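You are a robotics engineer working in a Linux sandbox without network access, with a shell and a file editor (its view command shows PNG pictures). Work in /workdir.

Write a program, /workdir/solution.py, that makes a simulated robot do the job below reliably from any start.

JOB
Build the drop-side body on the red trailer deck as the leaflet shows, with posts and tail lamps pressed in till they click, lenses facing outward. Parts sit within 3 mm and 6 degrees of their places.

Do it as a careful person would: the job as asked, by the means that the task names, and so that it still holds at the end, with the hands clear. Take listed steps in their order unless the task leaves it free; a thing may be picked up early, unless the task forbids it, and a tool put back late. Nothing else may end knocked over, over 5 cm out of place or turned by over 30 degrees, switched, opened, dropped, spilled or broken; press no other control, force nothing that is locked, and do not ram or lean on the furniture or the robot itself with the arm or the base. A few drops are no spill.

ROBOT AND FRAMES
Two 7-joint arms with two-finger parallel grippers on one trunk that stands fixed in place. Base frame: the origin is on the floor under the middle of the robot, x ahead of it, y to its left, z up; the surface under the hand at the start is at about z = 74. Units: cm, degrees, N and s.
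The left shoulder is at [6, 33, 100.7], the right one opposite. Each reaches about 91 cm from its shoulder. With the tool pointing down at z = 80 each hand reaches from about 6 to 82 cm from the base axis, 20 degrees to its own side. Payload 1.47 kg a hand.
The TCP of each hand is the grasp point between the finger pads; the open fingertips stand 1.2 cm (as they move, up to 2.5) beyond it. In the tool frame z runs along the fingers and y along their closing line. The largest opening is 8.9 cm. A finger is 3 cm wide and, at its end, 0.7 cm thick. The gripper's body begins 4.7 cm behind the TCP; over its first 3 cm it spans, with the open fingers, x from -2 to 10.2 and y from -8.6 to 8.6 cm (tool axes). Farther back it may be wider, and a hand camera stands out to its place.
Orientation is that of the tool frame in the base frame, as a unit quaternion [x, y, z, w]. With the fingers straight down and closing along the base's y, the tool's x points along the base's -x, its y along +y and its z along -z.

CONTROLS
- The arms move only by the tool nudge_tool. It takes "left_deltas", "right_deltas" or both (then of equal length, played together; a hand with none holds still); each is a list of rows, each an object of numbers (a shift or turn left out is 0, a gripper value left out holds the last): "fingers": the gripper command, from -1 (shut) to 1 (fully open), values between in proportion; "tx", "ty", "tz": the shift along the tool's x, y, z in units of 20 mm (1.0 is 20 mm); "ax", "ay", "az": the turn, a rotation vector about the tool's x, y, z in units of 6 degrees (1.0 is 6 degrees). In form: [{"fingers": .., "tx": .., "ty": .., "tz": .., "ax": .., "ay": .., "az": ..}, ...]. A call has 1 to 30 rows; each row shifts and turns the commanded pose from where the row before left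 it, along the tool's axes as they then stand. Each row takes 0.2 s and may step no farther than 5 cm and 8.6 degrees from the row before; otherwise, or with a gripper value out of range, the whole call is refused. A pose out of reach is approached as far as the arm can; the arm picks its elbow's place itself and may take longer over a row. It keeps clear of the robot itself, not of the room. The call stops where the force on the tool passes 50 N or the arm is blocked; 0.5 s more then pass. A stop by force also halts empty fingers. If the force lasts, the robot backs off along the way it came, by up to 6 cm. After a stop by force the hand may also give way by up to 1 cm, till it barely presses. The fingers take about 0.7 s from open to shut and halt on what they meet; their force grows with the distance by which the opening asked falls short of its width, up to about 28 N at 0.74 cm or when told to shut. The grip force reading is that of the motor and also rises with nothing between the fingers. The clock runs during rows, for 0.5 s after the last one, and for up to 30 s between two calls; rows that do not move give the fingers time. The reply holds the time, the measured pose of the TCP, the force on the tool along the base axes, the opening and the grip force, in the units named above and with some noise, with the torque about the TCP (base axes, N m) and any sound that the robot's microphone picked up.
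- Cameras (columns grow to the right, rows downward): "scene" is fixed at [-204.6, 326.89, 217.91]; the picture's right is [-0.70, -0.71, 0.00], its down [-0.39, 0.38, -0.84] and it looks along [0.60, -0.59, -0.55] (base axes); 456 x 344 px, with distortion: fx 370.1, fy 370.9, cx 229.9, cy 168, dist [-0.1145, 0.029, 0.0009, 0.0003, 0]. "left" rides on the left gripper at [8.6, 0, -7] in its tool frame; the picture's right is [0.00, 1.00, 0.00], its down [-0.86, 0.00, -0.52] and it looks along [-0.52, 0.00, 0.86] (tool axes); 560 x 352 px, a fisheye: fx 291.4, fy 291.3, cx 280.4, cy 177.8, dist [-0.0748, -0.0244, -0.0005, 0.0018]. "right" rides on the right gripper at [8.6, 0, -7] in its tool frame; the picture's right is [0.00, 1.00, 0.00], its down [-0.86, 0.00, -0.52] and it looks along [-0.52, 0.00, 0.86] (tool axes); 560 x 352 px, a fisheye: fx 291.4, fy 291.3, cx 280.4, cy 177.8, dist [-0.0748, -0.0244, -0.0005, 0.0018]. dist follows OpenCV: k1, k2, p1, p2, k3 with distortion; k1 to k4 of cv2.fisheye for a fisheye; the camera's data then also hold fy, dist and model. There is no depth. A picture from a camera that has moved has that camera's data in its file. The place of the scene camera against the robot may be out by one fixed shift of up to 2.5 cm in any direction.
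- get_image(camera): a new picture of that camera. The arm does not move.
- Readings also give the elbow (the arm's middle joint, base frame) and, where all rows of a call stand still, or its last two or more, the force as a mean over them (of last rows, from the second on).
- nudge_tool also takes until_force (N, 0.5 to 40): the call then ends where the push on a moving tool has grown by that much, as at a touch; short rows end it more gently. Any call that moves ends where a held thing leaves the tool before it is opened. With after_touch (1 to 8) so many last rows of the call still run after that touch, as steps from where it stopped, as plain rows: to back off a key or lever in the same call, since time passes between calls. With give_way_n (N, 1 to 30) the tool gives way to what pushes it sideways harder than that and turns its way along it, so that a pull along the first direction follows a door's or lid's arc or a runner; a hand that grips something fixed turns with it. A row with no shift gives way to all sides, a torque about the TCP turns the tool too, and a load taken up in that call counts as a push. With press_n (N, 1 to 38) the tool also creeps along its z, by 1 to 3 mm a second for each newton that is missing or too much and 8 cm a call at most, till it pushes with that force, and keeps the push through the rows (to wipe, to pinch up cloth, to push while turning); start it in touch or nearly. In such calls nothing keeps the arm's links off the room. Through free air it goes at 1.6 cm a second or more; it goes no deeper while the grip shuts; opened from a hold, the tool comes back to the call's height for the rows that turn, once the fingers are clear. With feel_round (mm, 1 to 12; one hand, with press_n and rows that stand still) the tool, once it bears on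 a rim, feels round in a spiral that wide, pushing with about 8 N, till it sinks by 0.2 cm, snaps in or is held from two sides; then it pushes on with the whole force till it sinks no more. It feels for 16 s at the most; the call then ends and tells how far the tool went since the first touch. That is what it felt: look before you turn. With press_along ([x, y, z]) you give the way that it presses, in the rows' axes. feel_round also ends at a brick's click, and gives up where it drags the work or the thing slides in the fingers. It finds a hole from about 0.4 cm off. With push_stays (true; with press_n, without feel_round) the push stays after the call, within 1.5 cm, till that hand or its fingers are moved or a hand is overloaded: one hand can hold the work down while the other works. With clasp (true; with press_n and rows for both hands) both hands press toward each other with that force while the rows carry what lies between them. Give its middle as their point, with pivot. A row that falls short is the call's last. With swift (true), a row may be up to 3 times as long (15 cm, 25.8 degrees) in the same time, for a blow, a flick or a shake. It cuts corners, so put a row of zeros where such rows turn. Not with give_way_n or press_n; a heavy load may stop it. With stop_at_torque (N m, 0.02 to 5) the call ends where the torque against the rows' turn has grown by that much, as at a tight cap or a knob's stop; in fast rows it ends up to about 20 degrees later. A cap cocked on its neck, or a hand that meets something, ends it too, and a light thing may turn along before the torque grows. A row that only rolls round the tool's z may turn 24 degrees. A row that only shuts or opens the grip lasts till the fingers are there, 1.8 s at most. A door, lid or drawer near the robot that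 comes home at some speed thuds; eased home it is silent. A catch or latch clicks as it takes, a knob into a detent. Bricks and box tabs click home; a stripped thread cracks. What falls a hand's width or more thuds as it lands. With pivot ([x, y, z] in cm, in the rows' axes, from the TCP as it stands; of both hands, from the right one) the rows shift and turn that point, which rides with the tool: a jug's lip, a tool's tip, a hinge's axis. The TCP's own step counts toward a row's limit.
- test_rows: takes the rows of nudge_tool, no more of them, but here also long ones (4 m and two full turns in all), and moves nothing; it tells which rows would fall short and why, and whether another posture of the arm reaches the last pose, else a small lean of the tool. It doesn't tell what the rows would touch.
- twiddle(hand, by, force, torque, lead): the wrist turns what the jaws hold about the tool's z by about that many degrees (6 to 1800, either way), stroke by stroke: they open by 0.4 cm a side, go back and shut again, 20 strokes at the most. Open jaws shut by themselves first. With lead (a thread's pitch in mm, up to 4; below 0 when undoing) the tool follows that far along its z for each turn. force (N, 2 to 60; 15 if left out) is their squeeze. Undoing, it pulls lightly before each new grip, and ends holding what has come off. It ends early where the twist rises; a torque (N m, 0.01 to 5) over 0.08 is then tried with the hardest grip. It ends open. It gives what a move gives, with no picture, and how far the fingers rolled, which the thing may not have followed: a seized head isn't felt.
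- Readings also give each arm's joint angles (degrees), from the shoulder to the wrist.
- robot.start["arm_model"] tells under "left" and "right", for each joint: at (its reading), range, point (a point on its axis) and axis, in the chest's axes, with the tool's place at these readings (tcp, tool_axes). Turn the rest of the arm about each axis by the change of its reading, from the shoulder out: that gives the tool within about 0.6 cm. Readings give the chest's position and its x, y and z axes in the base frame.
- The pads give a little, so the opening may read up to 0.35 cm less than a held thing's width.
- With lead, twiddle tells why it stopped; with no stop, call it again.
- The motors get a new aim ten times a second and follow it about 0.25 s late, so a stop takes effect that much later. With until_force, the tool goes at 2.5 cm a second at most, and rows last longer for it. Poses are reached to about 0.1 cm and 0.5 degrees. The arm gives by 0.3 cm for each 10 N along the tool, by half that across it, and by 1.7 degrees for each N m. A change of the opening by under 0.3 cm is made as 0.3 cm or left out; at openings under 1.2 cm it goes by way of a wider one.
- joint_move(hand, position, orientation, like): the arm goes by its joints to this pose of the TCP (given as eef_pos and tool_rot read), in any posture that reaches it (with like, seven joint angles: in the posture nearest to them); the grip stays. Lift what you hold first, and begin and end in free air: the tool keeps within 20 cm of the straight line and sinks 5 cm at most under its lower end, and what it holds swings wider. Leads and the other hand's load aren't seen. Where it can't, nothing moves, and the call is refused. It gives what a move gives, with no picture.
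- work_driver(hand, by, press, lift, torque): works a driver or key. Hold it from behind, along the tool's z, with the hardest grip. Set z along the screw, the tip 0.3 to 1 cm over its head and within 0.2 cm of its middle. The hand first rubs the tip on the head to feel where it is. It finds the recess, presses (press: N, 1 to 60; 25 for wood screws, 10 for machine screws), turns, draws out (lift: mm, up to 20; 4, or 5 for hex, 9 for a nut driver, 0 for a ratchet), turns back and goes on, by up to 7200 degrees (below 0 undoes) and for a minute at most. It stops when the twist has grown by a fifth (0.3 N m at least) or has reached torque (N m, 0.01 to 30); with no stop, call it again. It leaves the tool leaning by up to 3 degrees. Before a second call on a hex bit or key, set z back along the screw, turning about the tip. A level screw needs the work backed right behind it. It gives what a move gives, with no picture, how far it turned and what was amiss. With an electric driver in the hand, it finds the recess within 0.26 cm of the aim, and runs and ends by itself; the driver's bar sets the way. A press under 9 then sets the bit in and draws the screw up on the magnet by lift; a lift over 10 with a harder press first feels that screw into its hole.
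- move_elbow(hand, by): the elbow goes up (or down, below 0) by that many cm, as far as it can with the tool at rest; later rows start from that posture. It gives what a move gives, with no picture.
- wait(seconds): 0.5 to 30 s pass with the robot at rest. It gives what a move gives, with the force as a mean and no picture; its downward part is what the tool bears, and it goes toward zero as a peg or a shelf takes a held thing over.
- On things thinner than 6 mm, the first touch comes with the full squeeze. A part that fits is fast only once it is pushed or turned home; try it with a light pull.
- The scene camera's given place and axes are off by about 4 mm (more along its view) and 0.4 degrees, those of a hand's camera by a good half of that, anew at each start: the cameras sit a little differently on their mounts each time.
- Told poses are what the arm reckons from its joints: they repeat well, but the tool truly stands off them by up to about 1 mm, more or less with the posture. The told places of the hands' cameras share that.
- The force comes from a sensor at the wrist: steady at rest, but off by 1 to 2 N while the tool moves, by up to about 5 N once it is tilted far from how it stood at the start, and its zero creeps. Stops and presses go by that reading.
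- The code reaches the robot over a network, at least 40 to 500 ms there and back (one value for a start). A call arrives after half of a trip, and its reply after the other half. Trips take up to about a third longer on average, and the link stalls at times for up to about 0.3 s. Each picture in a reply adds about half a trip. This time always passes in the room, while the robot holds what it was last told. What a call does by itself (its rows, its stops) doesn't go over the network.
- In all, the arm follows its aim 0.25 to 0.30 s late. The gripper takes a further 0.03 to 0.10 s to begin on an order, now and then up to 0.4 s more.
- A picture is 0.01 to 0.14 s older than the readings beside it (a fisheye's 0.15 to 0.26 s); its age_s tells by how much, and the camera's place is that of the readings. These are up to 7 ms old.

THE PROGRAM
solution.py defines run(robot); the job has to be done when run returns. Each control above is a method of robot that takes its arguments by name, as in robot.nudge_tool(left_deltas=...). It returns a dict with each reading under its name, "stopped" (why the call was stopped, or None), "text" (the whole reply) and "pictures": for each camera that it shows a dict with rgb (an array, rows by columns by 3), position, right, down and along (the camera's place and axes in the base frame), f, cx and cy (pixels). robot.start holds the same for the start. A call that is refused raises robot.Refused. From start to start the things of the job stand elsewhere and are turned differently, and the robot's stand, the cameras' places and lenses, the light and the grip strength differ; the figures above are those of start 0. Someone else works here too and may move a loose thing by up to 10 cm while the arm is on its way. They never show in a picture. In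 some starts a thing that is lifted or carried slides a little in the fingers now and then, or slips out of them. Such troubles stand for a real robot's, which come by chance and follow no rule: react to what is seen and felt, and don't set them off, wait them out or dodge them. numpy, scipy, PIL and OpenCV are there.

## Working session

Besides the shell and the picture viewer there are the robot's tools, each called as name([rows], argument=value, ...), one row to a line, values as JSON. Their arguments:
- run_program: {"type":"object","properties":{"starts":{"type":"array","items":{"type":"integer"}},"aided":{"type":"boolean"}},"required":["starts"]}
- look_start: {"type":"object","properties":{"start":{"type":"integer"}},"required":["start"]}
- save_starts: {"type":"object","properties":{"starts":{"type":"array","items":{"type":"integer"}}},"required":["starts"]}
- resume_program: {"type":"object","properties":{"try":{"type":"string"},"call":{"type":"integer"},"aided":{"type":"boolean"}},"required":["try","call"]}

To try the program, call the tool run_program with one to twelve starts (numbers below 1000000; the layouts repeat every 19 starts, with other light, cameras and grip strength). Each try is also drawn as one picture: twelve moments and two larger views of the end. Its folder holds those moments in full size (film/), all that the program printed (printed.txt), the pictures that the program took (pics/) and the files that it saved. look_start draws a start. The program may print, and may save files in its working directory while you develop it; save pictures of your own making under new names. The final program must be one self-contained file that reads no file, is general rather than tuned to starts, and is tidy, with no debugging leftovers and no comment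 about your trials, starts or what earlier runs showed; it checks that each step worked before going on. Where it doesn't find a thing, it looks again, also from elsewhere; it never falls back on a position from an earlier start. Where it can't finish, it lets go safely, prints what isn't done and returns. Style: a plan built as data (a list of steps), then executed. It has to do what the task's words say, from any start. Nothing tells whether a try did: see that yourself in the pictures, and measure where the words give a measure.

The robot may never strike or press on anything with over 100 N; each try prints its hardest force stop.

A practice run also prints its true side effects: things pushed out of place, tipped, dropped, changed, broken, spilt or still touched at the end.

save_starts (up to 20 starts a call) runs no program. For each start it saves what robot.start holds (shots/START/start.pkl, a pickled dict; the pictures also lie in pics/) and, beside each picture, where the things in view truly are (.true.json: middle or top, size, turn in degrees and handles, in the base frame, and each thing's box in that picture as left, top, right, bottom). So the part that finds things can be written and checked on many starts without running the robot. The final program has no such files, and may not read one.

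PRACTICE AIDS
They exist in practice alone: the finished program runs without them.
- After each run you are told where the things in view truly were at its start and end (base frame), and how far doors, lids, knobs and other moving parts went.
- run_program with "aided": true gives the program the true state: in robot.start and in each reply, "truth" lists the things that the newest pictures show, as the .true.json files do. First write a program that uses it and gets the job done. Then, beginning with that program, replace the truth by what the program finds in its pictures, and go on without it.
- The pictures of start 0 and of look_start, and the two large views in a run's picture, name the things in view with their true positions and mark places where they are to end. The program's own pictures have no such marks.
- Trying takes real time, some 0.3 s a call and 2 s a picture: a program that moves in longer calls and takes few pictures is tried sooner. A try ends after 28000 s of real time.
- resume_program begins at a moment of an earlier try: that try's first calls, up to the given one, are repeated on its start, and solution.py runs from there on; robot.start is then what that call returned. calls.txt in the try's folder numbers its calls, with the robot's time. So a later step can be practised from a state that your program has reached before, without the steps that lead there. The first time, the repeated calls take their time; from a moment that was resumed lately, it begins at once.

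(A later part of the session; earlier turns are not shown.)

```bash
cd /workdir && ls && ls src dev runs && wc -l src/* && cat runs/013_start3/log.txt | head -150
```

```text
__pycache__
build.sh
dev
mont.py
pics
runs
shots
solution.py
src
start0
v
dev:
base0.py
cal19.pkl
cal3.pkl
ex1.py
ex2.py
ex3.py
ex4.py
kin0.py
lib.py
lib2.py
r1.py
r2.py
r3.py
r4.py
r5.py
r6.py
reach.py
rr.sh
t1.py
t10.py
t11.py
t2.py
t3.py
t4.py
t5.py
t6.py
t7.py
t8.py
t9.py
trace.py
u1.py
u2.py
u3.py
u4.py
und.py
w0.pkl
w1.pkl
w10.pkl
w11.pkl
w12.pkl
w13.pkl
w14.pkl
w15.pkl
w16.pkl
w17.pkl
w18.pkl
w2.pkl
w3.pkl
w4.pkl
w5.pkl
w6.pkl
w7.pkl
w8.pkl
w9.pkl
x1.py
x2.py
x3.py
xb.py

runs:
002_start3
003_start3
004_start3
005_start3
006_start3
007_start3
008_start3
009_start3
010_start3
011_start0
011_start1
011_start2
011_start3
011_start4
011_start5
011_start6
011_start7
011_start8
011_start9
012_start10
012_start11
012_start12
012_start13
012_start14
012_start15
012_start16
012_start17
012_start18
013_start3

src:
10_geometry.py
20_shapes.py
25_kinds.py
30_vision.py
35_search.py
37_calibration.py
40_arms.py
50_bench.py
60_routes.py
62_travel.py
65_scout.py
70_builder.py
  271 src/10_geometry.py
  143 src/20_shapes.py
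  171 src/25_kinds.py
  253 src/30_vision.py
  194 src/35_search.py
   34 src/37_calibration.py
  161 src/40_arms.py
   57 src/50_bench.py
  190 src/60_routes.py
   71 src/62_travel.py
  173 src/65_scout.py
  183 src/70_builder.py
 1901 total
   #1 t3 r swing [26.98 -39.99 107.98] e [-0.02 0.01 -0.02] 0.2 F [ 0.  0. -0.] w8.88  
   #2 t7 l swing [67.74 36.17 107.75] e [-0.02 -0.00 -0.01] 0.3 F [0. 0. 0.] w8.88  
   #3 look l 001
   #4 t9 l swing [54.44 8.17 107.57] e [-0.02 -0.00 -0.05] 0.3 F [0. 0. 0.] w8.88  
   #5 look l 002
   #6 t12 l swing [26.97 40.06 108.00] e [-0.03 0.06 0.00] 0.3 F [ 0.  0. -0.] w8.88  
   #7 t15 r swing [67.55 -36.02 107.81] e [-0.09 -0.05 0.03] 0.4 F [0. 0. 0.] w8.88  
   #8 look r 003
   #9 t18 r swing [54.39 -7.99 107.67] e [0.05 -0.02 0.05] 0.2 F [0. 0. 0.] w8.88  
   #10 look r 004
  search deck 0.38 [44.86 -4.47 78.48 1.57 -0.50 87.30]
   #11 t23 r swing [41.08 -5.02 97.17] e [0.02 -0.07 -0.05] 0.1 F [1. 0. 0.] w8.88  
   #12 look r 005
   #13 t27 r swing [45.04 -4.01 97.55] e [0.00 -0.01 0.05] 0.2 F [ 0.  0. -0.] w8.88  
   #14 look r 006
   #15 t32 r swing [42.88 -1.25 97.51] e [0.01 0.02 0.01] 0.3 F [-0.  0. -0.] w8.88  
   #16 look r 007
   #17 t34 r swing [42.86 -5.66 97.32] e [0.07 -0.03 0.01] 0.1 F [ 0.  0. -0.] w8.88  
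   #18 look r 008
   #19 t39 r swing [27.00 -40.03 108.03] e [0.00 -0.03 0.03] 0.3 F [ 0.  0. -0.] w8.88  
   #20 t41 l swing [41.42 -0.17 97.19] e [-0.01 -0.08 -0.03] 0.2 F [1. 0. 0.] w8.88  
   #21 look l 009
   #22 t45 l swing [42.78 -3.71 97.43] e [0.03 0.02 -0.06] 0.2 F [-0.  0. -0.] w8.88  
   #23 look l 010
   #24 t50 l swing [45.20 -1.54 97.46] e [0.04 0.00 -0.03] 0.2 F [ 0.  0. -0.] w8.88  
   #25 look l 011
   #26 t52 l swing [40.66 -2.00 97.24] e [-0.03 0.01 -0.03] 0.2 F [-0. -0. -0.] w8.88  
   #27 look l 012
  search panel comb 0.42 [68.57 20.78 74.13 0.50 -0.39 -91.25]
  search post block 0.44 [74.75 -39.70 73.99 0.01 -0.00 60.87]
  search bow rack 0.02 [58.73 -61.56 74.00 -0.00 -0.00 -6.10]
   #28 t64 l swing [26.95 40.03 108.00] e [-0.05 0.03 0.00] 0.2 F [ 0.  0. -0.] w8.88  
   #29 t66 r slide [32.52 -34.21 108.00] e [0.03 -0.03 0.00] 0.3 F [ 0. -0. -0.] w8.88  
   #30 t68 r swing [42.88 -32.75 96.96] e [-0.02 -0.00 0.01] 0.3 F [0. 0. 0.] w8.88  
   #31 t72 r slide u7 [42.12 -40.71 96.95] e [0.04 -0.01 0.00] 0.3 F [0. 0. 1.] w8.88  
   #32 look r 013
  search bow rack 0.49 [52.77 -43.64 74.05 -0.34 -0.55 111.39]
  search pole rest 0.37 [74.86 -10.21 73.98 -0.08 0.06 85.69]
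  search toolbox 0.19 [54.19 33.11 74.00 0.01 -0.00 62.58]
  search tail lamp 0.21 [60.47 44.09 74.51 -17.32 -88.78 -17.32]
  search tail lamp 0.06 [75.93 58.81 74.50 -126.75 -1.16 -126.75]
   #33 t82 r swing [27.01 -40.04 108.04] e [0.01 -0.04 0.04] 0.4 F [0. 0. 0.] w8.88  
   #34 t84 l swing [66.99 54.84 92.13] e [0.00 0.03 -0.01] 0.4 F [-0. -0. -0.] w8.88  
   #35 look l 014
   #36 t88 l swing [65.96 53.09 92.51] e [0.02 0.00 0.07] 0.3 F [-1.  0. -1.] w8.88  
   #37 look l 015
  search tail lamp 0.06 [75.76 58.60 74.50 126.81 -1.03 126.81]
   #38 t92 l swing [67.29 35.35 105.83] e [0.03 -0.01 -0.01] 0.2 F [ 0. -0.  0.] w8.88  
   #39 look l 016
   #40 t94 l swing [54.22 7.33 105.59] e [-0.04 -0.03 -0.05] 0.4 F [0. 0. 0.] w8.88  
   #41 look l 017
   #42 t97 l swing [26.89 40.03 107.97] e [-0.11 0.03 -0.03] 0.4 F [0. 0. 0.] w8.88  
   #43 t99 r swing [67.26 -36.11 106.16] e [0.03 0.03 0.01] 0.3 F [ 1.  0. -0.] w8.88  
   #44 look r 018
   #45 t101 r swing [54.20 -8.12 105.95] e [0.02 0.02 -0.00] 0.2 F [0. 0. 1.] w8.88  
   #46 look r 019
  search tail lamp 0.06 [75.81 58.59 74.50 125.63 -3.57 125.63]
   #47 t105 r swing [26.99 -39.99 107.96] e [-0.01 0.01 -0.04] 0.4 F [ 0. -0. -0.] w8.88  
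   #48 t108 l swing [66.86 54.54 92.16] e [0.00 -0.08 0.02] 0.1 F [0. 0. 0.] w8.88  
   #49 look l 020
   #50 t111 l swing [65.83 52.87 92.41] e [0.02 -0.02 -0.03] 0.3 F [-0.  0. -1.] w8.88  
   #51 look l 021
  search tail lamp 0.07 [75.67 58.64 74.50 -127.08 -0.45 -127.07]
   #52 t116 l swing [68.51 35.29 113.70] e [-0.02 -0.08 -0.03] 0.1 F [0. 1. 0.] w8.88  
   #53 look l 022
   #54 t118 l swing [54.30 7.40 113.68] e [0.02 0.03 0.04] 0.3 F [-0.  0.  0.] w8.88  
   #55 look l 023
   #56 t120 l swing [26.97 39.97 107.95] e [-0.03 -0.03 -0.05] 0.4 F [0. 0. 0.] w8.88  
   #57 t123 r swing [68.47 -36.21 114.08] e [-0.04 -0.07 0.03] 0.2 F [0. 0. 0.] w8.88  
   #58 look r 024
   #59 t125 r swing [54.16 -8.21 113.95] e [-0.06 -0.07 -0.00] 0.1 F [1. 0. 0.] w8.88  
   #60 look r 025
   #61 t128 r swing [27.00 -39.97 107.94] e [0.00 0.03 -0.06] 0.3 F [ 0.  0. -0.] w8.88  
END real 103 cpu 25 mem 453
```

```bash
cd /workdir && cat build.sh && cat src/10_geometry* src/20_shapes* src/25_kinds*
```

```text
#!/bin/bash
# build.sh [extra dev files...]
cd /workdir; cat src/*.py "$@" > solution.py; python -m py_compile solution.py && wc -l solution.py
"""Builds the drop-side body on the trailer deck, step by step as the leaflet shows.

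Lengths are in cm, angles in degrees, forces in N.  A pose is a 4 x 4 matrix.
"""
import heapq
import itertools
from collections import defaultdict
from contextlib import suppress
from dataclasses import dataclass, replace
from functools import cached_property, lru_cache

import cv2
import numpy as np
from scipy.spatial.transform import Rotation

HANDS = ("left", "right")
TABLE_Z = 74.0
UP = np.array([0.0, 0.0, 1.0])


# ---------------------------------------------------------------- poses

def pose(position=(0, 0, 0), rotation=None):
    T = np.eye(4)
    T[:3, 3] = position
    if rotation is not None:
        T[:3, :3] = rotation
    return T


def shift(x=0.0, y=0.0, z=0.0):
    return pose((x, y, z))


def rotation_of(vector):
    """The rotation matrix of a rotation vector in degrees."""
    return cv2.Rodrigues(np.radians(np.asarray(vector, float)))[0]


def vector_of(rotation):
    """The rotation vector, in degrees, of a rotation matrix or a pose."""
    return Rotation.from_matrix(rotation[:3, :3]).as_rotvec(degrees=True)


def turn(x=0.0, y=0.0, z=0.0):
    return pose(rotation=rotation_of((x, y, z)))


def twist(six):
    return pose(six[:3], rotation_of(six[3:]))


def six_of(T):
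    return np.r_[T[:3, 3], vector_of(T)]


def inverse(T):
    return pose(-T[:3, :3].T @ T[:3, 3], T[:3, :3].T)


def carry(T, points):
    return np.asarray(points, float) @ T[:3, :3].T + T[:3, 3]


def moved(T, by):
    """The pose T shifted along the base axes."""
    return pose(by) @ T


def unit(v):
    return v / (np.linalg.norm(v, axis=-1, keepdims=True) + 1e-12)


def distance(A, B):
    return float(np.linalg.norm(A[:3, 3] - B[:3, 3]))


def angle_between(A, B):
    cosine = (np.trace(A[:3, :3].T @ B[:3, :3]) - 1) / 2
    return float(np.degrees(np.arccos(np.clip(cosine, -1, 1))))


def heading(T):
    return float(np.degrees(np.arctan2(T[1, 0], T[0, 0])))


def between(A, B, share):
    """The pose a share of the way from A to B."""
    rotation = A[:3, :3] @ rotation_of(share * vector_of(A[:3, :3].T @ B[:3, :3]))
    return pose(A[:3, 3] + share * (B[:3, 3] - A[:3, 3]), rotation)


# ---------------------------------------------------------------- solids

(WOOD, BROWN, RED, AMBER, YELLOW, GREEN, BLUE, GREY, WHITE, BLACK, HOLE, STEEL, ANY) = range(13)


def block(colour, x, y, z, frame=None):
    """A box between the given bounds; a single number stands for minus and plus that much."""
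    bounds = np.array([(-b, b) if np.isscalar(b) else b for b in (x, y, z)], float)
    centre = pose(bounds.mean(axis=1))
    return (centre if frame is None else frame @ centre), np.ptp(bounds, axis=1) / 2, colour, False


def rod(colour, radius, z, frame=None):
    """A cylinder along the z axis of its frame."""
    return block(colour, radius, radius, z, frame)[:3] + (True,)


class Solids:
    """A set of boxes and cylinders, each with a frame, half sizes and a colour."""

    def __init__(self, frames, halves, colours, rounds):
        self.frames, self.halves, self.colours, self.rounds = frames, halves, colours, rounds

    @classmethod
    def of(cls, pieces):
        return cls(*(np.array(column) for column in zip(*pieces)))

    @classmethod
    def join(cls, sets):
        columns = ("frames", "halves", "colours", "rounds")
        return cls(*(np.concatenate([getattr(s, c) for s in sets]) for c in columns))

    def at(self, T):
        return Solids(T @ self.frames, self.halves, self.colours, self.rounds)

    def subset(self, which):
        return Solids(self.frames[which], self.halves[which], self.colours[which], self.rounds[which])

    def gaps(self, points):
        """The signed distance of each point from each solid."""
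        local = np.abs((points[None] - self.frames[:, None, :3, 3]) @ self.frames[:, :3, :3])
        if self.rounds.any():
            local[self.rounds, :, 0] = np.hypot(local[self.rounds, :, 0], local[self.rounds, :, 1])
            local[self.rounds, :, 1] = -1e3
        over = local - self.halves[:, None]
        outside = np.maximum(over, 0)
        return np.sqrt(np.einsum("ijk,ijk->ij", outside, outside)) + np.minimum(over.max(axis=2), 0)

    def meet(self, points, margin):
        """Whether any of the points comes nearer than the margin to any of the solids."""
        extents = np.einsum("nij,nj->ni", np.abs(self.frames[:, :3, :3]), self.halves) + margin
        lows, highs = self.frames[:, :3, 3] - extents, self.frames[:, :3, 3] + extents
        near = ((highs > points.min(axis=0)) & (lows < points.max(axis=0))).all(axis=1)
        if not near.any():
            return False
        points = points[((points > lows[near].min(axis=0)) & (points < highs[near].max(axis=0))).all(axis=1)]
        return bool(len(points)) and bool((self.subset(near).gaps(points) < margin).any())

    def cast(self, origin, rays):
        """For each unit ray from the origin: the range, colour and normal of what it meets first."""
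        offset = self.frames[:, :3, 3] - origin
        radius = np.linalg.norm(self.halves, axis=1)
        along = rays @ offset.T
        ray, solid = np.nonzero(((offset ** 2).sum(axis=1) - along ** 2 < radius ** 2) & (along > -radius))
        axes, half, is_round = self.frames[solid, :3, :3], self.halves[solid], self.rounds[solid]
        start = -np.einsum("nij,ni->nj", axes, offset[solid])
        way = np.einsum("nij,ni->nj", axes, rays[ray])
        way[np.abs(way) < 1e-9] = 1e-9
        enter, leave = (-np.sign(way) * half - start) / way, (np.sign(way) * half - start) / way
        s, w = start[is_round, :2], way[is_round, :2]
        a, b = (w * w).sum(axis=1), (s * w).sum(axis=1)
        root = b * b - a * ((s * s).sum(axis=1) - half[is_round, 0] ** 2)
        spread = np.where(root > 0, np.sqrt(np.abs(root)), -1.0)
        enter[is_round, :2], leave[is_round, :2] = ((-b - spread) / a)[:, None], ((-b + spread) / a)[:, None]
        near = enter.max(axis=1)
        hits = np.nonzero((near < leave.min(axis=1)) & (near > 0))[0]
        hits = hits[np.argsort(-near[hits])]
        face = enter[hits].argmax(axis=1)
        normal = -np.sign(way[hits]) * np.eye(3)[face]
        curved = is_round[hits] & (face < 2)
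        normal[curved] = unit((start[hits] + near[hits, None] * way[hits])[curved] * (1, 1, 0))
        ranges, colours, normals = np.full(len(rays), 1e4), np.full(len(rays), ANY), np.zeros((len(rays), 3))
        ranges[ray[hits]] = near[hits]
        colours[ray[hits]] = self.colours[solid[hits]]
        normals[ray[hits]] = np.einsum("nij,nj->ni", axes[hits], normal)
        return ranges, colours, normals


@dataclass
class Body:
    """Solids with points on their edges, to test for clearance."""
    solids: Solids
    points: np.ndarray

    @classmethod
    def join(cls, bodies):
        return cls(Solids.join([body.solids for body in bodies]), np.vstack([body.points for body in bodies]))

    def at(self, T):
        return Body(self.solids.at(T), carry(T, self.points))

    def touches(self, other, margin=0.0):
        return other.solids.meet(self.points, margin) or self.solids.meet(other.points, margin)


def spaced(half, step):
    """The middles of equal pieces, about a step long, of the span from -half to half."""
    count = max(1, int(round(2 * half / step)))
    return (np.arange(count) + 0.5) * 2 * half / count - half


def sample_box(half, step):
    """Rows of point, direction and 0 for the edges; rows of point, normal and area for the faces."""
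    edges, faces = [], []
    for a, b, c in ((0, 1, 2), (1, 2, 0), (2, 0, 1)):
        for along, sb, sc in itertools.product(spaced(half[a], step), (-1, 1), (-1, 1)):
            row = np.zeros(7)
            row[[a, b, c, 3 + a]] = along, sb * half[b], sc * half[c], 1
            edges.append(row)
        us, vs = spaced(half[b], 2.5 * step), spaced(half[c], 2.5 * step)
        area = 4 * half[b] * half[c] / (len(us) * len(vs))
        for side, u, v in itertools.product((-1, 1), us, vs):
            row = np.zeros(7)
            row[[a, b, c, 3 + a, 6]] = side * half[a], u, v, side, area
            faces.append(row)
    return np.array(edges), np.array(faces)


def sample_rod(half, step):
    """As for a box, with -1 for the rims.  Points on the axis, with the radius, stand for the outline."""
    radius, length = half[0], half[2]
    edges = [(0, 0, z, 0, 0, 1, radius) for z in spaced(length, step)]
    edges += [(radius * np.cos(a), radius * np.sin(a), z, -np.sin(a), np.cos(a), 0, -1)
              for a in spaced(np.pi, min(step / radius, 0.6)) for z in (-length, length)]
    heights, around = spaced(length, 2.5 * step), spaced(np.pi, 0.8)
    area = 4 * np.pi * radius * length / (len(heights) * len(around))
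    faces = [(radius * np.cos(a), radius * np.sin(a), z, np.cos(a), np.sin(a), 0, area)
             for a in around for z in heights]
    faces += [(0.6 * radius * np.cos(a), 0.6 * radius * np.sin(a), side * length, 0, 0, side,
               np.pi * radius ** 2 / len(around)) for a in around for side in (-1, 1)]
    return np.array(edges, float), np.array(faces, float)


def carry_samples(T, rows):
    return np.c_[carry(T, rows[:, :3]), rows[:, 3:6] @ T[:3, :3].T, rows[:, 6:]]


class Shape:
    """The model of one thing: its solids, and points sampled along their edges and over their faces."""

    def __init__(self, solids, edges, faces):
        self.solids, self.edges, self.faces = solids, edges, faces
        self.edge_points, self.edge_ways, (self.edge_radii, self.edge_steps) = edges[:, :3], edges[:, 3:6], edges[:, 6:].T
        self.face_points, self.face_normals = faces[:, :3], faces[:, 3:6]
        self.face_areas, self.face_colours = faces[:, 6], faces[:, 7].astype(int)
        self.centre = (self.face_points.min(axis=0) + self.face_points.max(axis=0)) / 2

    @classmethod
    def of(cls, pieces, step):
        solids, edges, faces = Solids.of(pieces), [], []
        for frame, half, colour, is_round in pieces:
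            edge, face = (carry_samples(frame, rows) for rows in (sample_rod if is_round else sample_box)(half, step))
            edges.append(np.c_[edge, np.full(len(edge), step)])
            faces.append(np.c_[face, np.full(len(face), colour)])
        edges, faces = np.vstack(edges), np.vstack(faces)
        return cls(solids, edges[(solids.gaps(edges[:, :3]).min(axis=0) > -0.01) | (edges[:, 6] > 0)],
                   faces[solids.gaps(faces[:, :3] + 0.004 * faces[:, 3:6]).min(axis=0) > 0])

    @classmethod
    def group(cls, members):
        """One shape of several, each given with its pose."""
        return cls(Solids.join([shape.solids.at(T) for shape, T in members]),
                   np.vstack([carry_samples(T, shape.edges) for shape, T in members]),
                   np.vstack([carry_samples(T, shape.faces) for shape, T in members]))

    @cached_property
    def body(self):
        cells = np.unique(np.floor(self.edge_points / 0.45), axis=0, return_index=True)[1]
        return Body(self.solids, self.edge_points[cells])


# ---------------------------------------------------------------- the shapes of the kit

# The deck's frame lies in the middle of its top, with x toward the tail lamps.  Every part's frame
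# lies where the part bears when it is fitted, with z up.  A holder's frame lies on the table.
DECK_HEIGHT = 4.6
POST_HEIGHT = 5.2
POCKET_DEPTH = 1.0
CRADLE_HEIGHT = 6.92
POST_HOLES = [(x, y) for x in (-16, 0, 16) for y in (-8, 8)]
LAMP_SLOTS = [(20.0, -5.5), (20.0, 5.5)]
ALONG_X = turn(y=90)
BOTH_SIDES = (np.eye(4), turn(z=180))


def ledge_pieces():
    """The front ledge with its two pockets, and the rear one with its two slots."""
    rims = [((-22.18, -21.45), 7.0), ((-18.45, -17.05), 7.0), ((-21.45, -18.45), (-7.0, -5.32)),
            ((-21.45, -18.45), (0.52, 3.75)), ((-21.45, -18.45), (5.3, 7.0)),
            ((-21.45, -20.75), (3.75, 5.3)), ((-19.2, -18.45), (3.75, 5.3))]
    return ([block(GREY, x, y, (-POCKET_DEPTH, 0)) for x, y in rims]
            + [block(GREY, (-22.18, -17.05), 7.0, (-1.75, -POCKET_DEPTH)), block(GREY, (17.05, 21.18), 8.5, (-1.75, 0))]
            + [block(HOLE, 0.26, 0.52, (0, 0.012), shift(x, y)) for x, y in LAMP_SLOTS])


def deck_shape():
    return Shape.of([block(RED, 17.05, 9.1, (-1.75, 0)), block(WOOD, 15.17, 7.2, (0, 0.012)),
                     block(ANY, 16.0, 6.0, (-DECK_HEIGHT, -1.75))] + ledge_pieces()
                    + [block(HOLE, 0.49, 0.49, (0, 0.012), shift(x, y)) for x, y in POST_HOLES], 0.2)


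def post_shape():
    ribs = [block(RED, 0.27, 0.27, (0, POST_HEIGHT), shift(x, y)) for x in (-0.53, 0.53) for y in (-0.53, 0.53)]
    return Shape.of(ribs + [block(RED, 0.38, 0.38, (0, POST_HEIGHT)), block(RED, 0.42, 0.42, (-1.1, 0)),
                            block(RED, 0.33, 0.33, (-1.3, -1.1)), rod(STEEL, 0.25, (POST_HEIGHT, 6.2))], 0.12)


def panel_shape(colour, crest=False, stripes=False):
    pieces = [block(colour, 6.9, 0.3, (0, 4.6)), block(colour, 7.55, 0.2, (0, 4.6))]
    if crest:
        pieces.append(block(colour, 5.4, 0.3, (4.6, 6.8)))
        pieces += [block(colour, (-0.7, 0), 0.3, 1.3, side @ shift(6.15, 0, 5.7) @ turn(y=-34.3)) for side in BOTH_SIDES]
    if stripes:
        pieces.append(block(ANY, 6.4, 0.31, (0.5, 4.1)))
    return Shape.of(pieces, 0.2)


def bow_shape():
    outline = [(0, 6.65), (3.0, 6.5), (5.8, 6.1), (7.0, 5.6), (7.75, 4.7), (8.0, 3.6), (8.0, 1.3)]
    pieces = []
    for side in BOTH_SIDES:
        for (x0, z0), (x1, z1) in zip(outline, outline[1:]):
            slope = np.degrees(np.arctan2(z0 - z1, x1 - x0))
            pieces.append(block(STEEL, (-0.05, np.hypot(x1 - x0, z1 - z0) + 0.05), 0.5, 0.27,
                                side @ shift(x0, 0, z0) @ turn(y=slope)))
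        pieces += [rod(STEEL, 0.7, (0, 1.3), side @ shift(8.0)), block(STEEL, (0.5, 0.75), 0.5, (6.85, 8.0), side)]
    return Shape.of(pieces, 0.15)


def pole_shape():
    return Shape.of([rod(STEEL, 0.45, 17.3, ALONG_X)]
                    + [rod(BLACK, 0.6, (17.3, 17.8), side @ ALONG_X) for side in BOTH_SIDES], 0.2)


def lamp_shape():
    lenses = [block(colour, (0.5, 0.7), 0.48, (0.1, 1.5), shift(0, y))
              for colour, y in ((RED, -1.02), (AMBER, 0), (RED, 1.02))]
    return Shape.of(lenses + [block(BLACK, 0.5, 1.6, (0, 1.6)), block(BLACK, 0.2, 0.42, (-0.9, 0))], 0.1)


def toolbox_shape():
    latches = [block(ANY, 1.44, 0.27, (1.55, 2.7), shift(0, y)) for y in (-1.6, 1.6)]
    return Shape.of([block(GREEN, 1.33, 2.75, (0, 2.5)), block(GREEN, 1.39, 2.8, (2.5, 3.05))] + latches, 0.15)


def extinguisher_shape():
    return Shape.of([rod(RED, 0.65, (0, 1.15)), rod(STEEL, 0.66, (1.15, 2.28)), rod(RED, 0.65, (2.28, 3.0)),
                     rod(RED, 0.55, (3.0, 3.3)), rod(RED, 0.38, (3.3, 3.55)), rod(BLACK, 0.28, (3.55, 4.15))], 0.1)


def comb_shape():
    teeth = [block(BROWN, 0.8, 0.25, (0.8, 2.2), shift(x, 3.3 * slot + y))
             for x in (-6.0, 6.0) for slot in np.arange(6) - 2.5 for y in (-0.62, 0.62)]
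    return Shape.of([block(BROWN, 7.0, 10.05, (0, 0.8))] + teeth, 0.25)


def pole_rest_shape():
    forks = [block(BROWN, 0.6, (0.5, 1.0), (2.95, 3.9), shift(x) @ side) for x in (-10, 10) for side in BOTH_SIDES]
    return Shape.of([block(BROWN, 11.0, 1.5, (0, 0.6))] + forks
                    + [block(BROWN, 0.6, 1.0, (0.6, 2.95), shift(x)) for x in (-10, 10)], 0.25)


def board_shape(x, y, height):
    return Shape.of([block(BROWN, x, y, (0, height))], 0.25)


def lamp_block_shape():
    return Shape.of([block(BROWN, 1.98, 3.6, (0, 1.5))]
                    + [block(HOLE, 0.57, 0.3, (1.5, 1.512), shift(0, y)) for y in (-2, 2)], 0.2)


def leaflet_shape():
    return Shape.of([block(WHITE, (0, 0.3), 21.0, (0, 29.8), shift(z=0.6) @ turn(y=29)),
                     block(ANY, (0.4, 15.0), 15.0, (0, 0.3))], 0.6)


# ---------------------------------------------------------------- the gripper

WIDE_OPEN = 8.9
HALF_FINGER = 1.5
DOWN = turn(y=180)


def fingertip(opening):
    """How far the fingertips stand beyond the TCP."""
    return float(np.interp(opening, (2.7, 4.3, 5.8, 7.4, WIDE_OPEN), (2.5, 2.35, 2.1, 1.7, 1.2)))


def finger_pieces(opening, shut_to=None):
    """The fingers with their links and the palm; with shut_to, all the room that they sweep in shutting."""
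    shut_to = opening if shut_to is None else shut_to
    tip, inner, outer = fingertip(shut_to), shut_to / 2, opening / 2
    return ([block(BLACK, HALF_FINGER, (inner, outer + 0.7), (tip - 1.6, tip), side) for side in BOTH_SIDES]
            + [block(BLACK, HALF_FINGER, (inner, outer + 1.3), (tip - 4.4, tip - 1.6), side) for side in BOTH_SIDES]
            + [block(BLACK, 1.6, (inner + 0.3, outer + 2.8), (tip - 6.4, tip - 4.4), side) for side in BOTH_SIDES]
            + [block(BLACK, 2.0, outer + 4.3, (-9.0, tip - 6.4))])


def housing_pieces():
    """The gripper's housing, its camera and the wrist."""
    return [block(ANY, 3.6, 5.4, (-17.0, -7.0)), block(ANY, (-5.9, -3.0), 1.8, (-12.0, -7.8)),
            block(ANY, (3.0, 10.9), 2.4, (-10.6, -6.3)), rod(ANY, 4.8, (-30.0, -17.0))]


@lru_cache(maxsize=None)
def hand_body(opening, shut_to=None):
    """The room that a hand needs: itself with a margin that is narrow at the fingers and wider behind them."""
    pieces = finger_pieces(opening, shut_to) + housing_pieces()
    margins = [0.1] * 4 + [0.3] * 2 + [0.6] * (len(pieces) - 6)
    shape = Shape.of([(frame, half + margin, colour, is_round)
                      for (frame, half, colour, is_round), margin in zip(pieces, margins)], 1.0)
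    return Body(shape.solids, np.vstack([shape.edge_points, shape.face_points]))


# ---------------------------------------------------------------- the kinds of things, and how to hold them

LEANS = (0, -15, 15, -30, 30, -45, 45)
STEEP_LEANS = LEANS + (-60, 60)


@dataclass(eq=False)
class Grip:
    tool: np.ndarray   # the pose of the TCP in the part's frame
    width: float
    cost: float = 0.0
    play: float = 1.6  # how much wider the fingers stand as they come and go
    hold: int = -1     # grips that differ only by a symmetry of the part share this number

    @property
    def opening(self):
        return min(WIDE_OPEN, self.width + self.play)

    @cached_property
    def body(self):
        return hand_body(self.opening, self.width).at(self.tool)


def pinches(frame, width, depth, leans=LEANS, cost=0.0, play=Grip.play):
    """Grips that close along the y axis of a frame and reach down its z axis, so far past its origin."""
    grips = []
    for lean in leans:
        tip = turn(y=lean) @ shift(-HALF_FINGER * np.clip(lean / 30, -1, 1))
        lowest = tip[2, 3] - HALF_FINGER * abs(tip[2, 0])
        tool = frame @ shift(z=-depth - lowest) @ tip @ DOWN @ shift(z=-fingertip(width))
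        grips += [Grip(tool @ side, width, cost + (lean / 18) ** 2, play) for side in BOTH_SIDES]
    return grips


def even_turns(count):
    return [turn(z=360 * i / count) for i in range(count)]


@dataclass(eq=False)
class Kind:
    name: str
    shape: Shape
    colours: tuple      # the colours that give it away
    rests: tuple = ()   # how it can lie on a flat top: its turn, and the yaw after which that looks the same
    twins: tuple = (np.eye(4),)  # the turns that leave it as it is
    holds: tuple = ()   # its grips, apart from those that its twins add
    entry: float = 0.0  # how far it sinks from the first touch of its socket to its seat
    clicks: bool = False
    load: tuple = ()    # the parts that it holds at first, with their poses

    @cached_property
    def grips(self):
        grips = {}
        for number, hold in enumerate(self.holds):
            behind_fingers = hold.body.solids.subset(slice(6, None))
            if not behind_fingers.meet(self.shape.body.points, 0.0):
                for tool in (twin @ hold.tool for twin in self.twins):
                    grips.setdefault(tuple(np.round(tool, 2).ravel() + 0.0), replace(hold, tool=tool, hold=number))
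        return list(grips.values())

    def lying(self, height):
        """Its poses at rest on a top of this height, over the origin, each with its period of yaw."""
        return [(shift(z=height - carry(T, self.shape.face_points)[:, 2].min())
                 @ pose(-carry(T, self.shape.centre) * (1, 1, 0)) @ T, period) for T, period in self.rests]


def lamp_kind():
    """A lying lamp is taken low by its ends, which leaves their upper half to the other hand."""
    front, back = shift(0.5) @ turn(y=90), shift(-0.5) @ turn(y=-90)
    holds = (pinches(shift(z=1.6), 3.2, 0.7, (0, -15, 15, -30, 30))
             + pinches(shift(z=-0.87) @ front, 3.2, 0.83, (0,), cost=1)
             + pinches(shift(z=-0.87) @ back, 3.2, 1.03, (0,), cost=1)
             + pinches(shift(z=0.8) @ front, 3.2, 0.83, STEEP_LEANS, play=1.2)
             + pinches(shift(z=0.2) @ front, 3.2, 0.83, (45, 52), cost=4)
             + pinches(shift(z=1.4) @ front, 3.2, 0.83, (-45, -52), cost=4)
             + pinches(shift(z=0.35) @ front @ turn(z=90), 2.5, 0.83, STEEP_LEANS, cost=3, play=1.2)
             + pinches(shift(z=0.8) @ back, 3.2, 1.03)
             + pinches(turn(x=180), 3.2, 0.62, (0, -30, 30), cost=2))
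    rests = ((turn(y=-90), 360), (turn(y=90), 360), (turn(x=180), 360))
    return Kind("tail lamp", lamp_shape(), (RED, AMBER, BLACK), rests, holds=holds, entry=0.9, clicks=True)


def toolbox_kind():
    holds = (pinches(shift(z=3.05), 2.8, 1.7) + pinches(shift(z=3.05) @ turn(z=90), 5.6, 1.7, cost=1)
             + pinches(shift(1.39, 0, -0.45) @ turn(y=90), 5.5, 2.0, (0,), cost=2))
    rests = ((np.eye(4), 180), (turn(y=90), 360))
    return Kind("toolbox", toolbox_shape(), (GREEN,), rests, BOTH_SIDES, holds, POCKET_DEPTH)


def extinguisher_kind():
    holds = (pinches(shift(z=3.4), 1.3, 1.9, STEEP_LEANS)
             + pinches(shift(0.65, 0, -0.3) @ turn(y=90), 1.3, 1.12, (0,), cost=2)
             + pinches(shift(0.65, 0, 1.7) @ turn(y=90), 1.3, 1.12, (0, -30, 30), cost=2))
    rests = ((np.eye(4), 1), (turn(y=90), 360))
    return Kind("fire extinguisher", extinguisher_shape(), (RED,), rests, even_turns(12), holds, POCKET_DEPTH)


def post_kind():
    holds = (pinches(shift(z=POST_HEIGHT), 1.6, 2.45)
             + pinches(shift(0.8, 0, 0.9) @ turn(y=90), 1.6, 1.35, (0,), cost=2)
             + pinches(shift(0.8, 0, 2.6) @ turn(y=90), 1.6, 1.35, (0, -30, 30), cost=2))
    return Kind("post", post_shape(), (RED,), ((turn(y=90), 360),), even_turns(4), holds, 1.3, clicks=True)


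def panel_kind(name, colour, height=4.6, **looks):
    holds = [grip for x, cost in ((0, 0), (2.5, 1), (4.5, 2.5)) for grip in
             pinches(shift(x, 0, height), 0.6, 1.9, STEEP_LEANS, cost)]
    holds += [grip for x in (-3.8, 3.8) for grip in
              pinches(shift(x, 0.3, height / 2) @ turn(x=-90), height, 0.47, (0,), cost=3)]
    return Kind(name, panel_shape(colour, **looks), (colour,), ((turn(x=90), 360),), BOTH_SIDES, holds, POST_HEIGHT)


def bow_kind():
    holds = pinches(shift(z=CRADLE_HEIGHT), 1.0, 1.1) + pinches(shift(4.0, 0, 6.63), 1.0, 1.1, cost=2)
    holds += [grip for x in (-4.4, 4.4) for grip in
              pinches(shift(x, 0.5, 6.3) @ turn(y=np.sign(x) * 8) @ turn(x=-90), 0.55, 0.85, (0,), cost=3)]
    return Kind("roof bow", bow_shape(), (STEEL,), ((turn(x=90), 360),), BOTH_SIDES, holds, 1.1)


def pole_kind():
    holds = [grip for x, cost in ((3.2, 0), (6.0, 1), (12.8, 6), (15.2, 9)) for grip in
             pinches(shift(x), 0.9, 0.9, (0, -20, 20, -40, 40, 60), cost) + pinches(shift(x), 0.9, 0.35, (0,), cost + 4)]
    twins = [side @ turn(x=roll) for side in BOTH_SIDES for roll in range(0, 360, 20)]
    return Kind("ridge pole", pole_shape(), (STEEL,), ((np.eye(4), 180),), twins, holds, 1.1)


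def holder_kind(name, shape, colours, period, load=(), holds=()):
    return Kind(name, shape, colours, ((np.eye(4), period),), holds=holds, load=load)


LAMP, TOOLBOX, EXTINGUISHER = lamp_kind(), toolbox_kind(), extinguisher_kind()
POST, BOW, POLE = post_kind(), bow_kind(), pole_kind()
SIDE_PANEL = panel_kind("side panel", GREY)
TAILGATE = panel_kind("tailgate", YELLOW, stripes=True)
HEADBOARD = panel_kind("headboard", BLUE, 6.8, crest=True)

DECK = holder_kind("deck", deck_shape(), (RED, GREY), 360)
LEDGES = Shape.of(ledge_pieces(), 0.2)
POST_BLOCK = holder_kind("post block", board_shape(7.05, 4.4, 2.0), (RED,), 180,
                         [(POST, shift(x, y, 2.0)) for x in (-4.7, 0, 4.7) for y in (-2.35, 2.35)])
COMB = holder_kind("panel comb", comb_shape(), (GREY, YELLOW, BLUE), 360,
                   [(kind, shift(0, 3.3 * (slot - 2.5), 0.8))
                    for slot, kind in enumerate([SIDE_PANEL] * 4 + [TAILGATE, HEADBOARD])],
                   [grip for x in (-6, 6) for y in (-8.25, -4.95, 8.25)
                    for grip in pinches(shift(x, y, 2.2), 1.74, 0.8, (0, -15, 15), play=0.9)])
BOW_RACK = holder_kind("bow rack", board_shape(9.15, 5.4, 1.0), (STEEL,), 180, [(BOW, shift(0, y, 1.0)) for y in (-4, 0, 4)])
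POLE_REST = holder_kind("pole rest", pole_rest_shape(), (STEEL, BROWN), 180, [(POLE, shift(z=3.4))])
LAMP_BLOCK = holder_kind("lamp block", lamp_block_shape(), (BROWN,), 180)
LEAFLET = holder_kind("leaflet", leaflet_shape(), (WHITE,), 360)


@dataclass
class Step:
    """Parts of one kind that go to these seats on the deck, in any order."""
    kind: Kind
    seats: list


PLAN = [
    Step(LAMP, [shift(x, y) for x, y in LAMP_SLOTS]),
    Step(EXTINGUISHER, [shift(-19.97, 4.53, -POCKET_DEPTH)]),
    Step(TOOLBOX, [shift(-19.95, -2.4, -POCKET_DEPTH)]),
    Step(POST, [shift(x, y) for x, y in POST_HOLES]),
    Step(SIDE_PANEL, [shift(x, y) for x in (-8, 8) for y in (-8, 8)]),
    Step(TAILGATE, [shift(16) @ turn(z=90)]),
    Step(HEADBOARD, [shift(-16) @ turn(z=90)]),
    Step(BOW, [shift(x, 0, POST_HEIGHT) @ turn(z=90) for x in (-16, 0, 16)]),
    Step(POLE, [shift(z=POST_HEIGHT + CRADLE_HEIGHT + 0.45)]),
]
```

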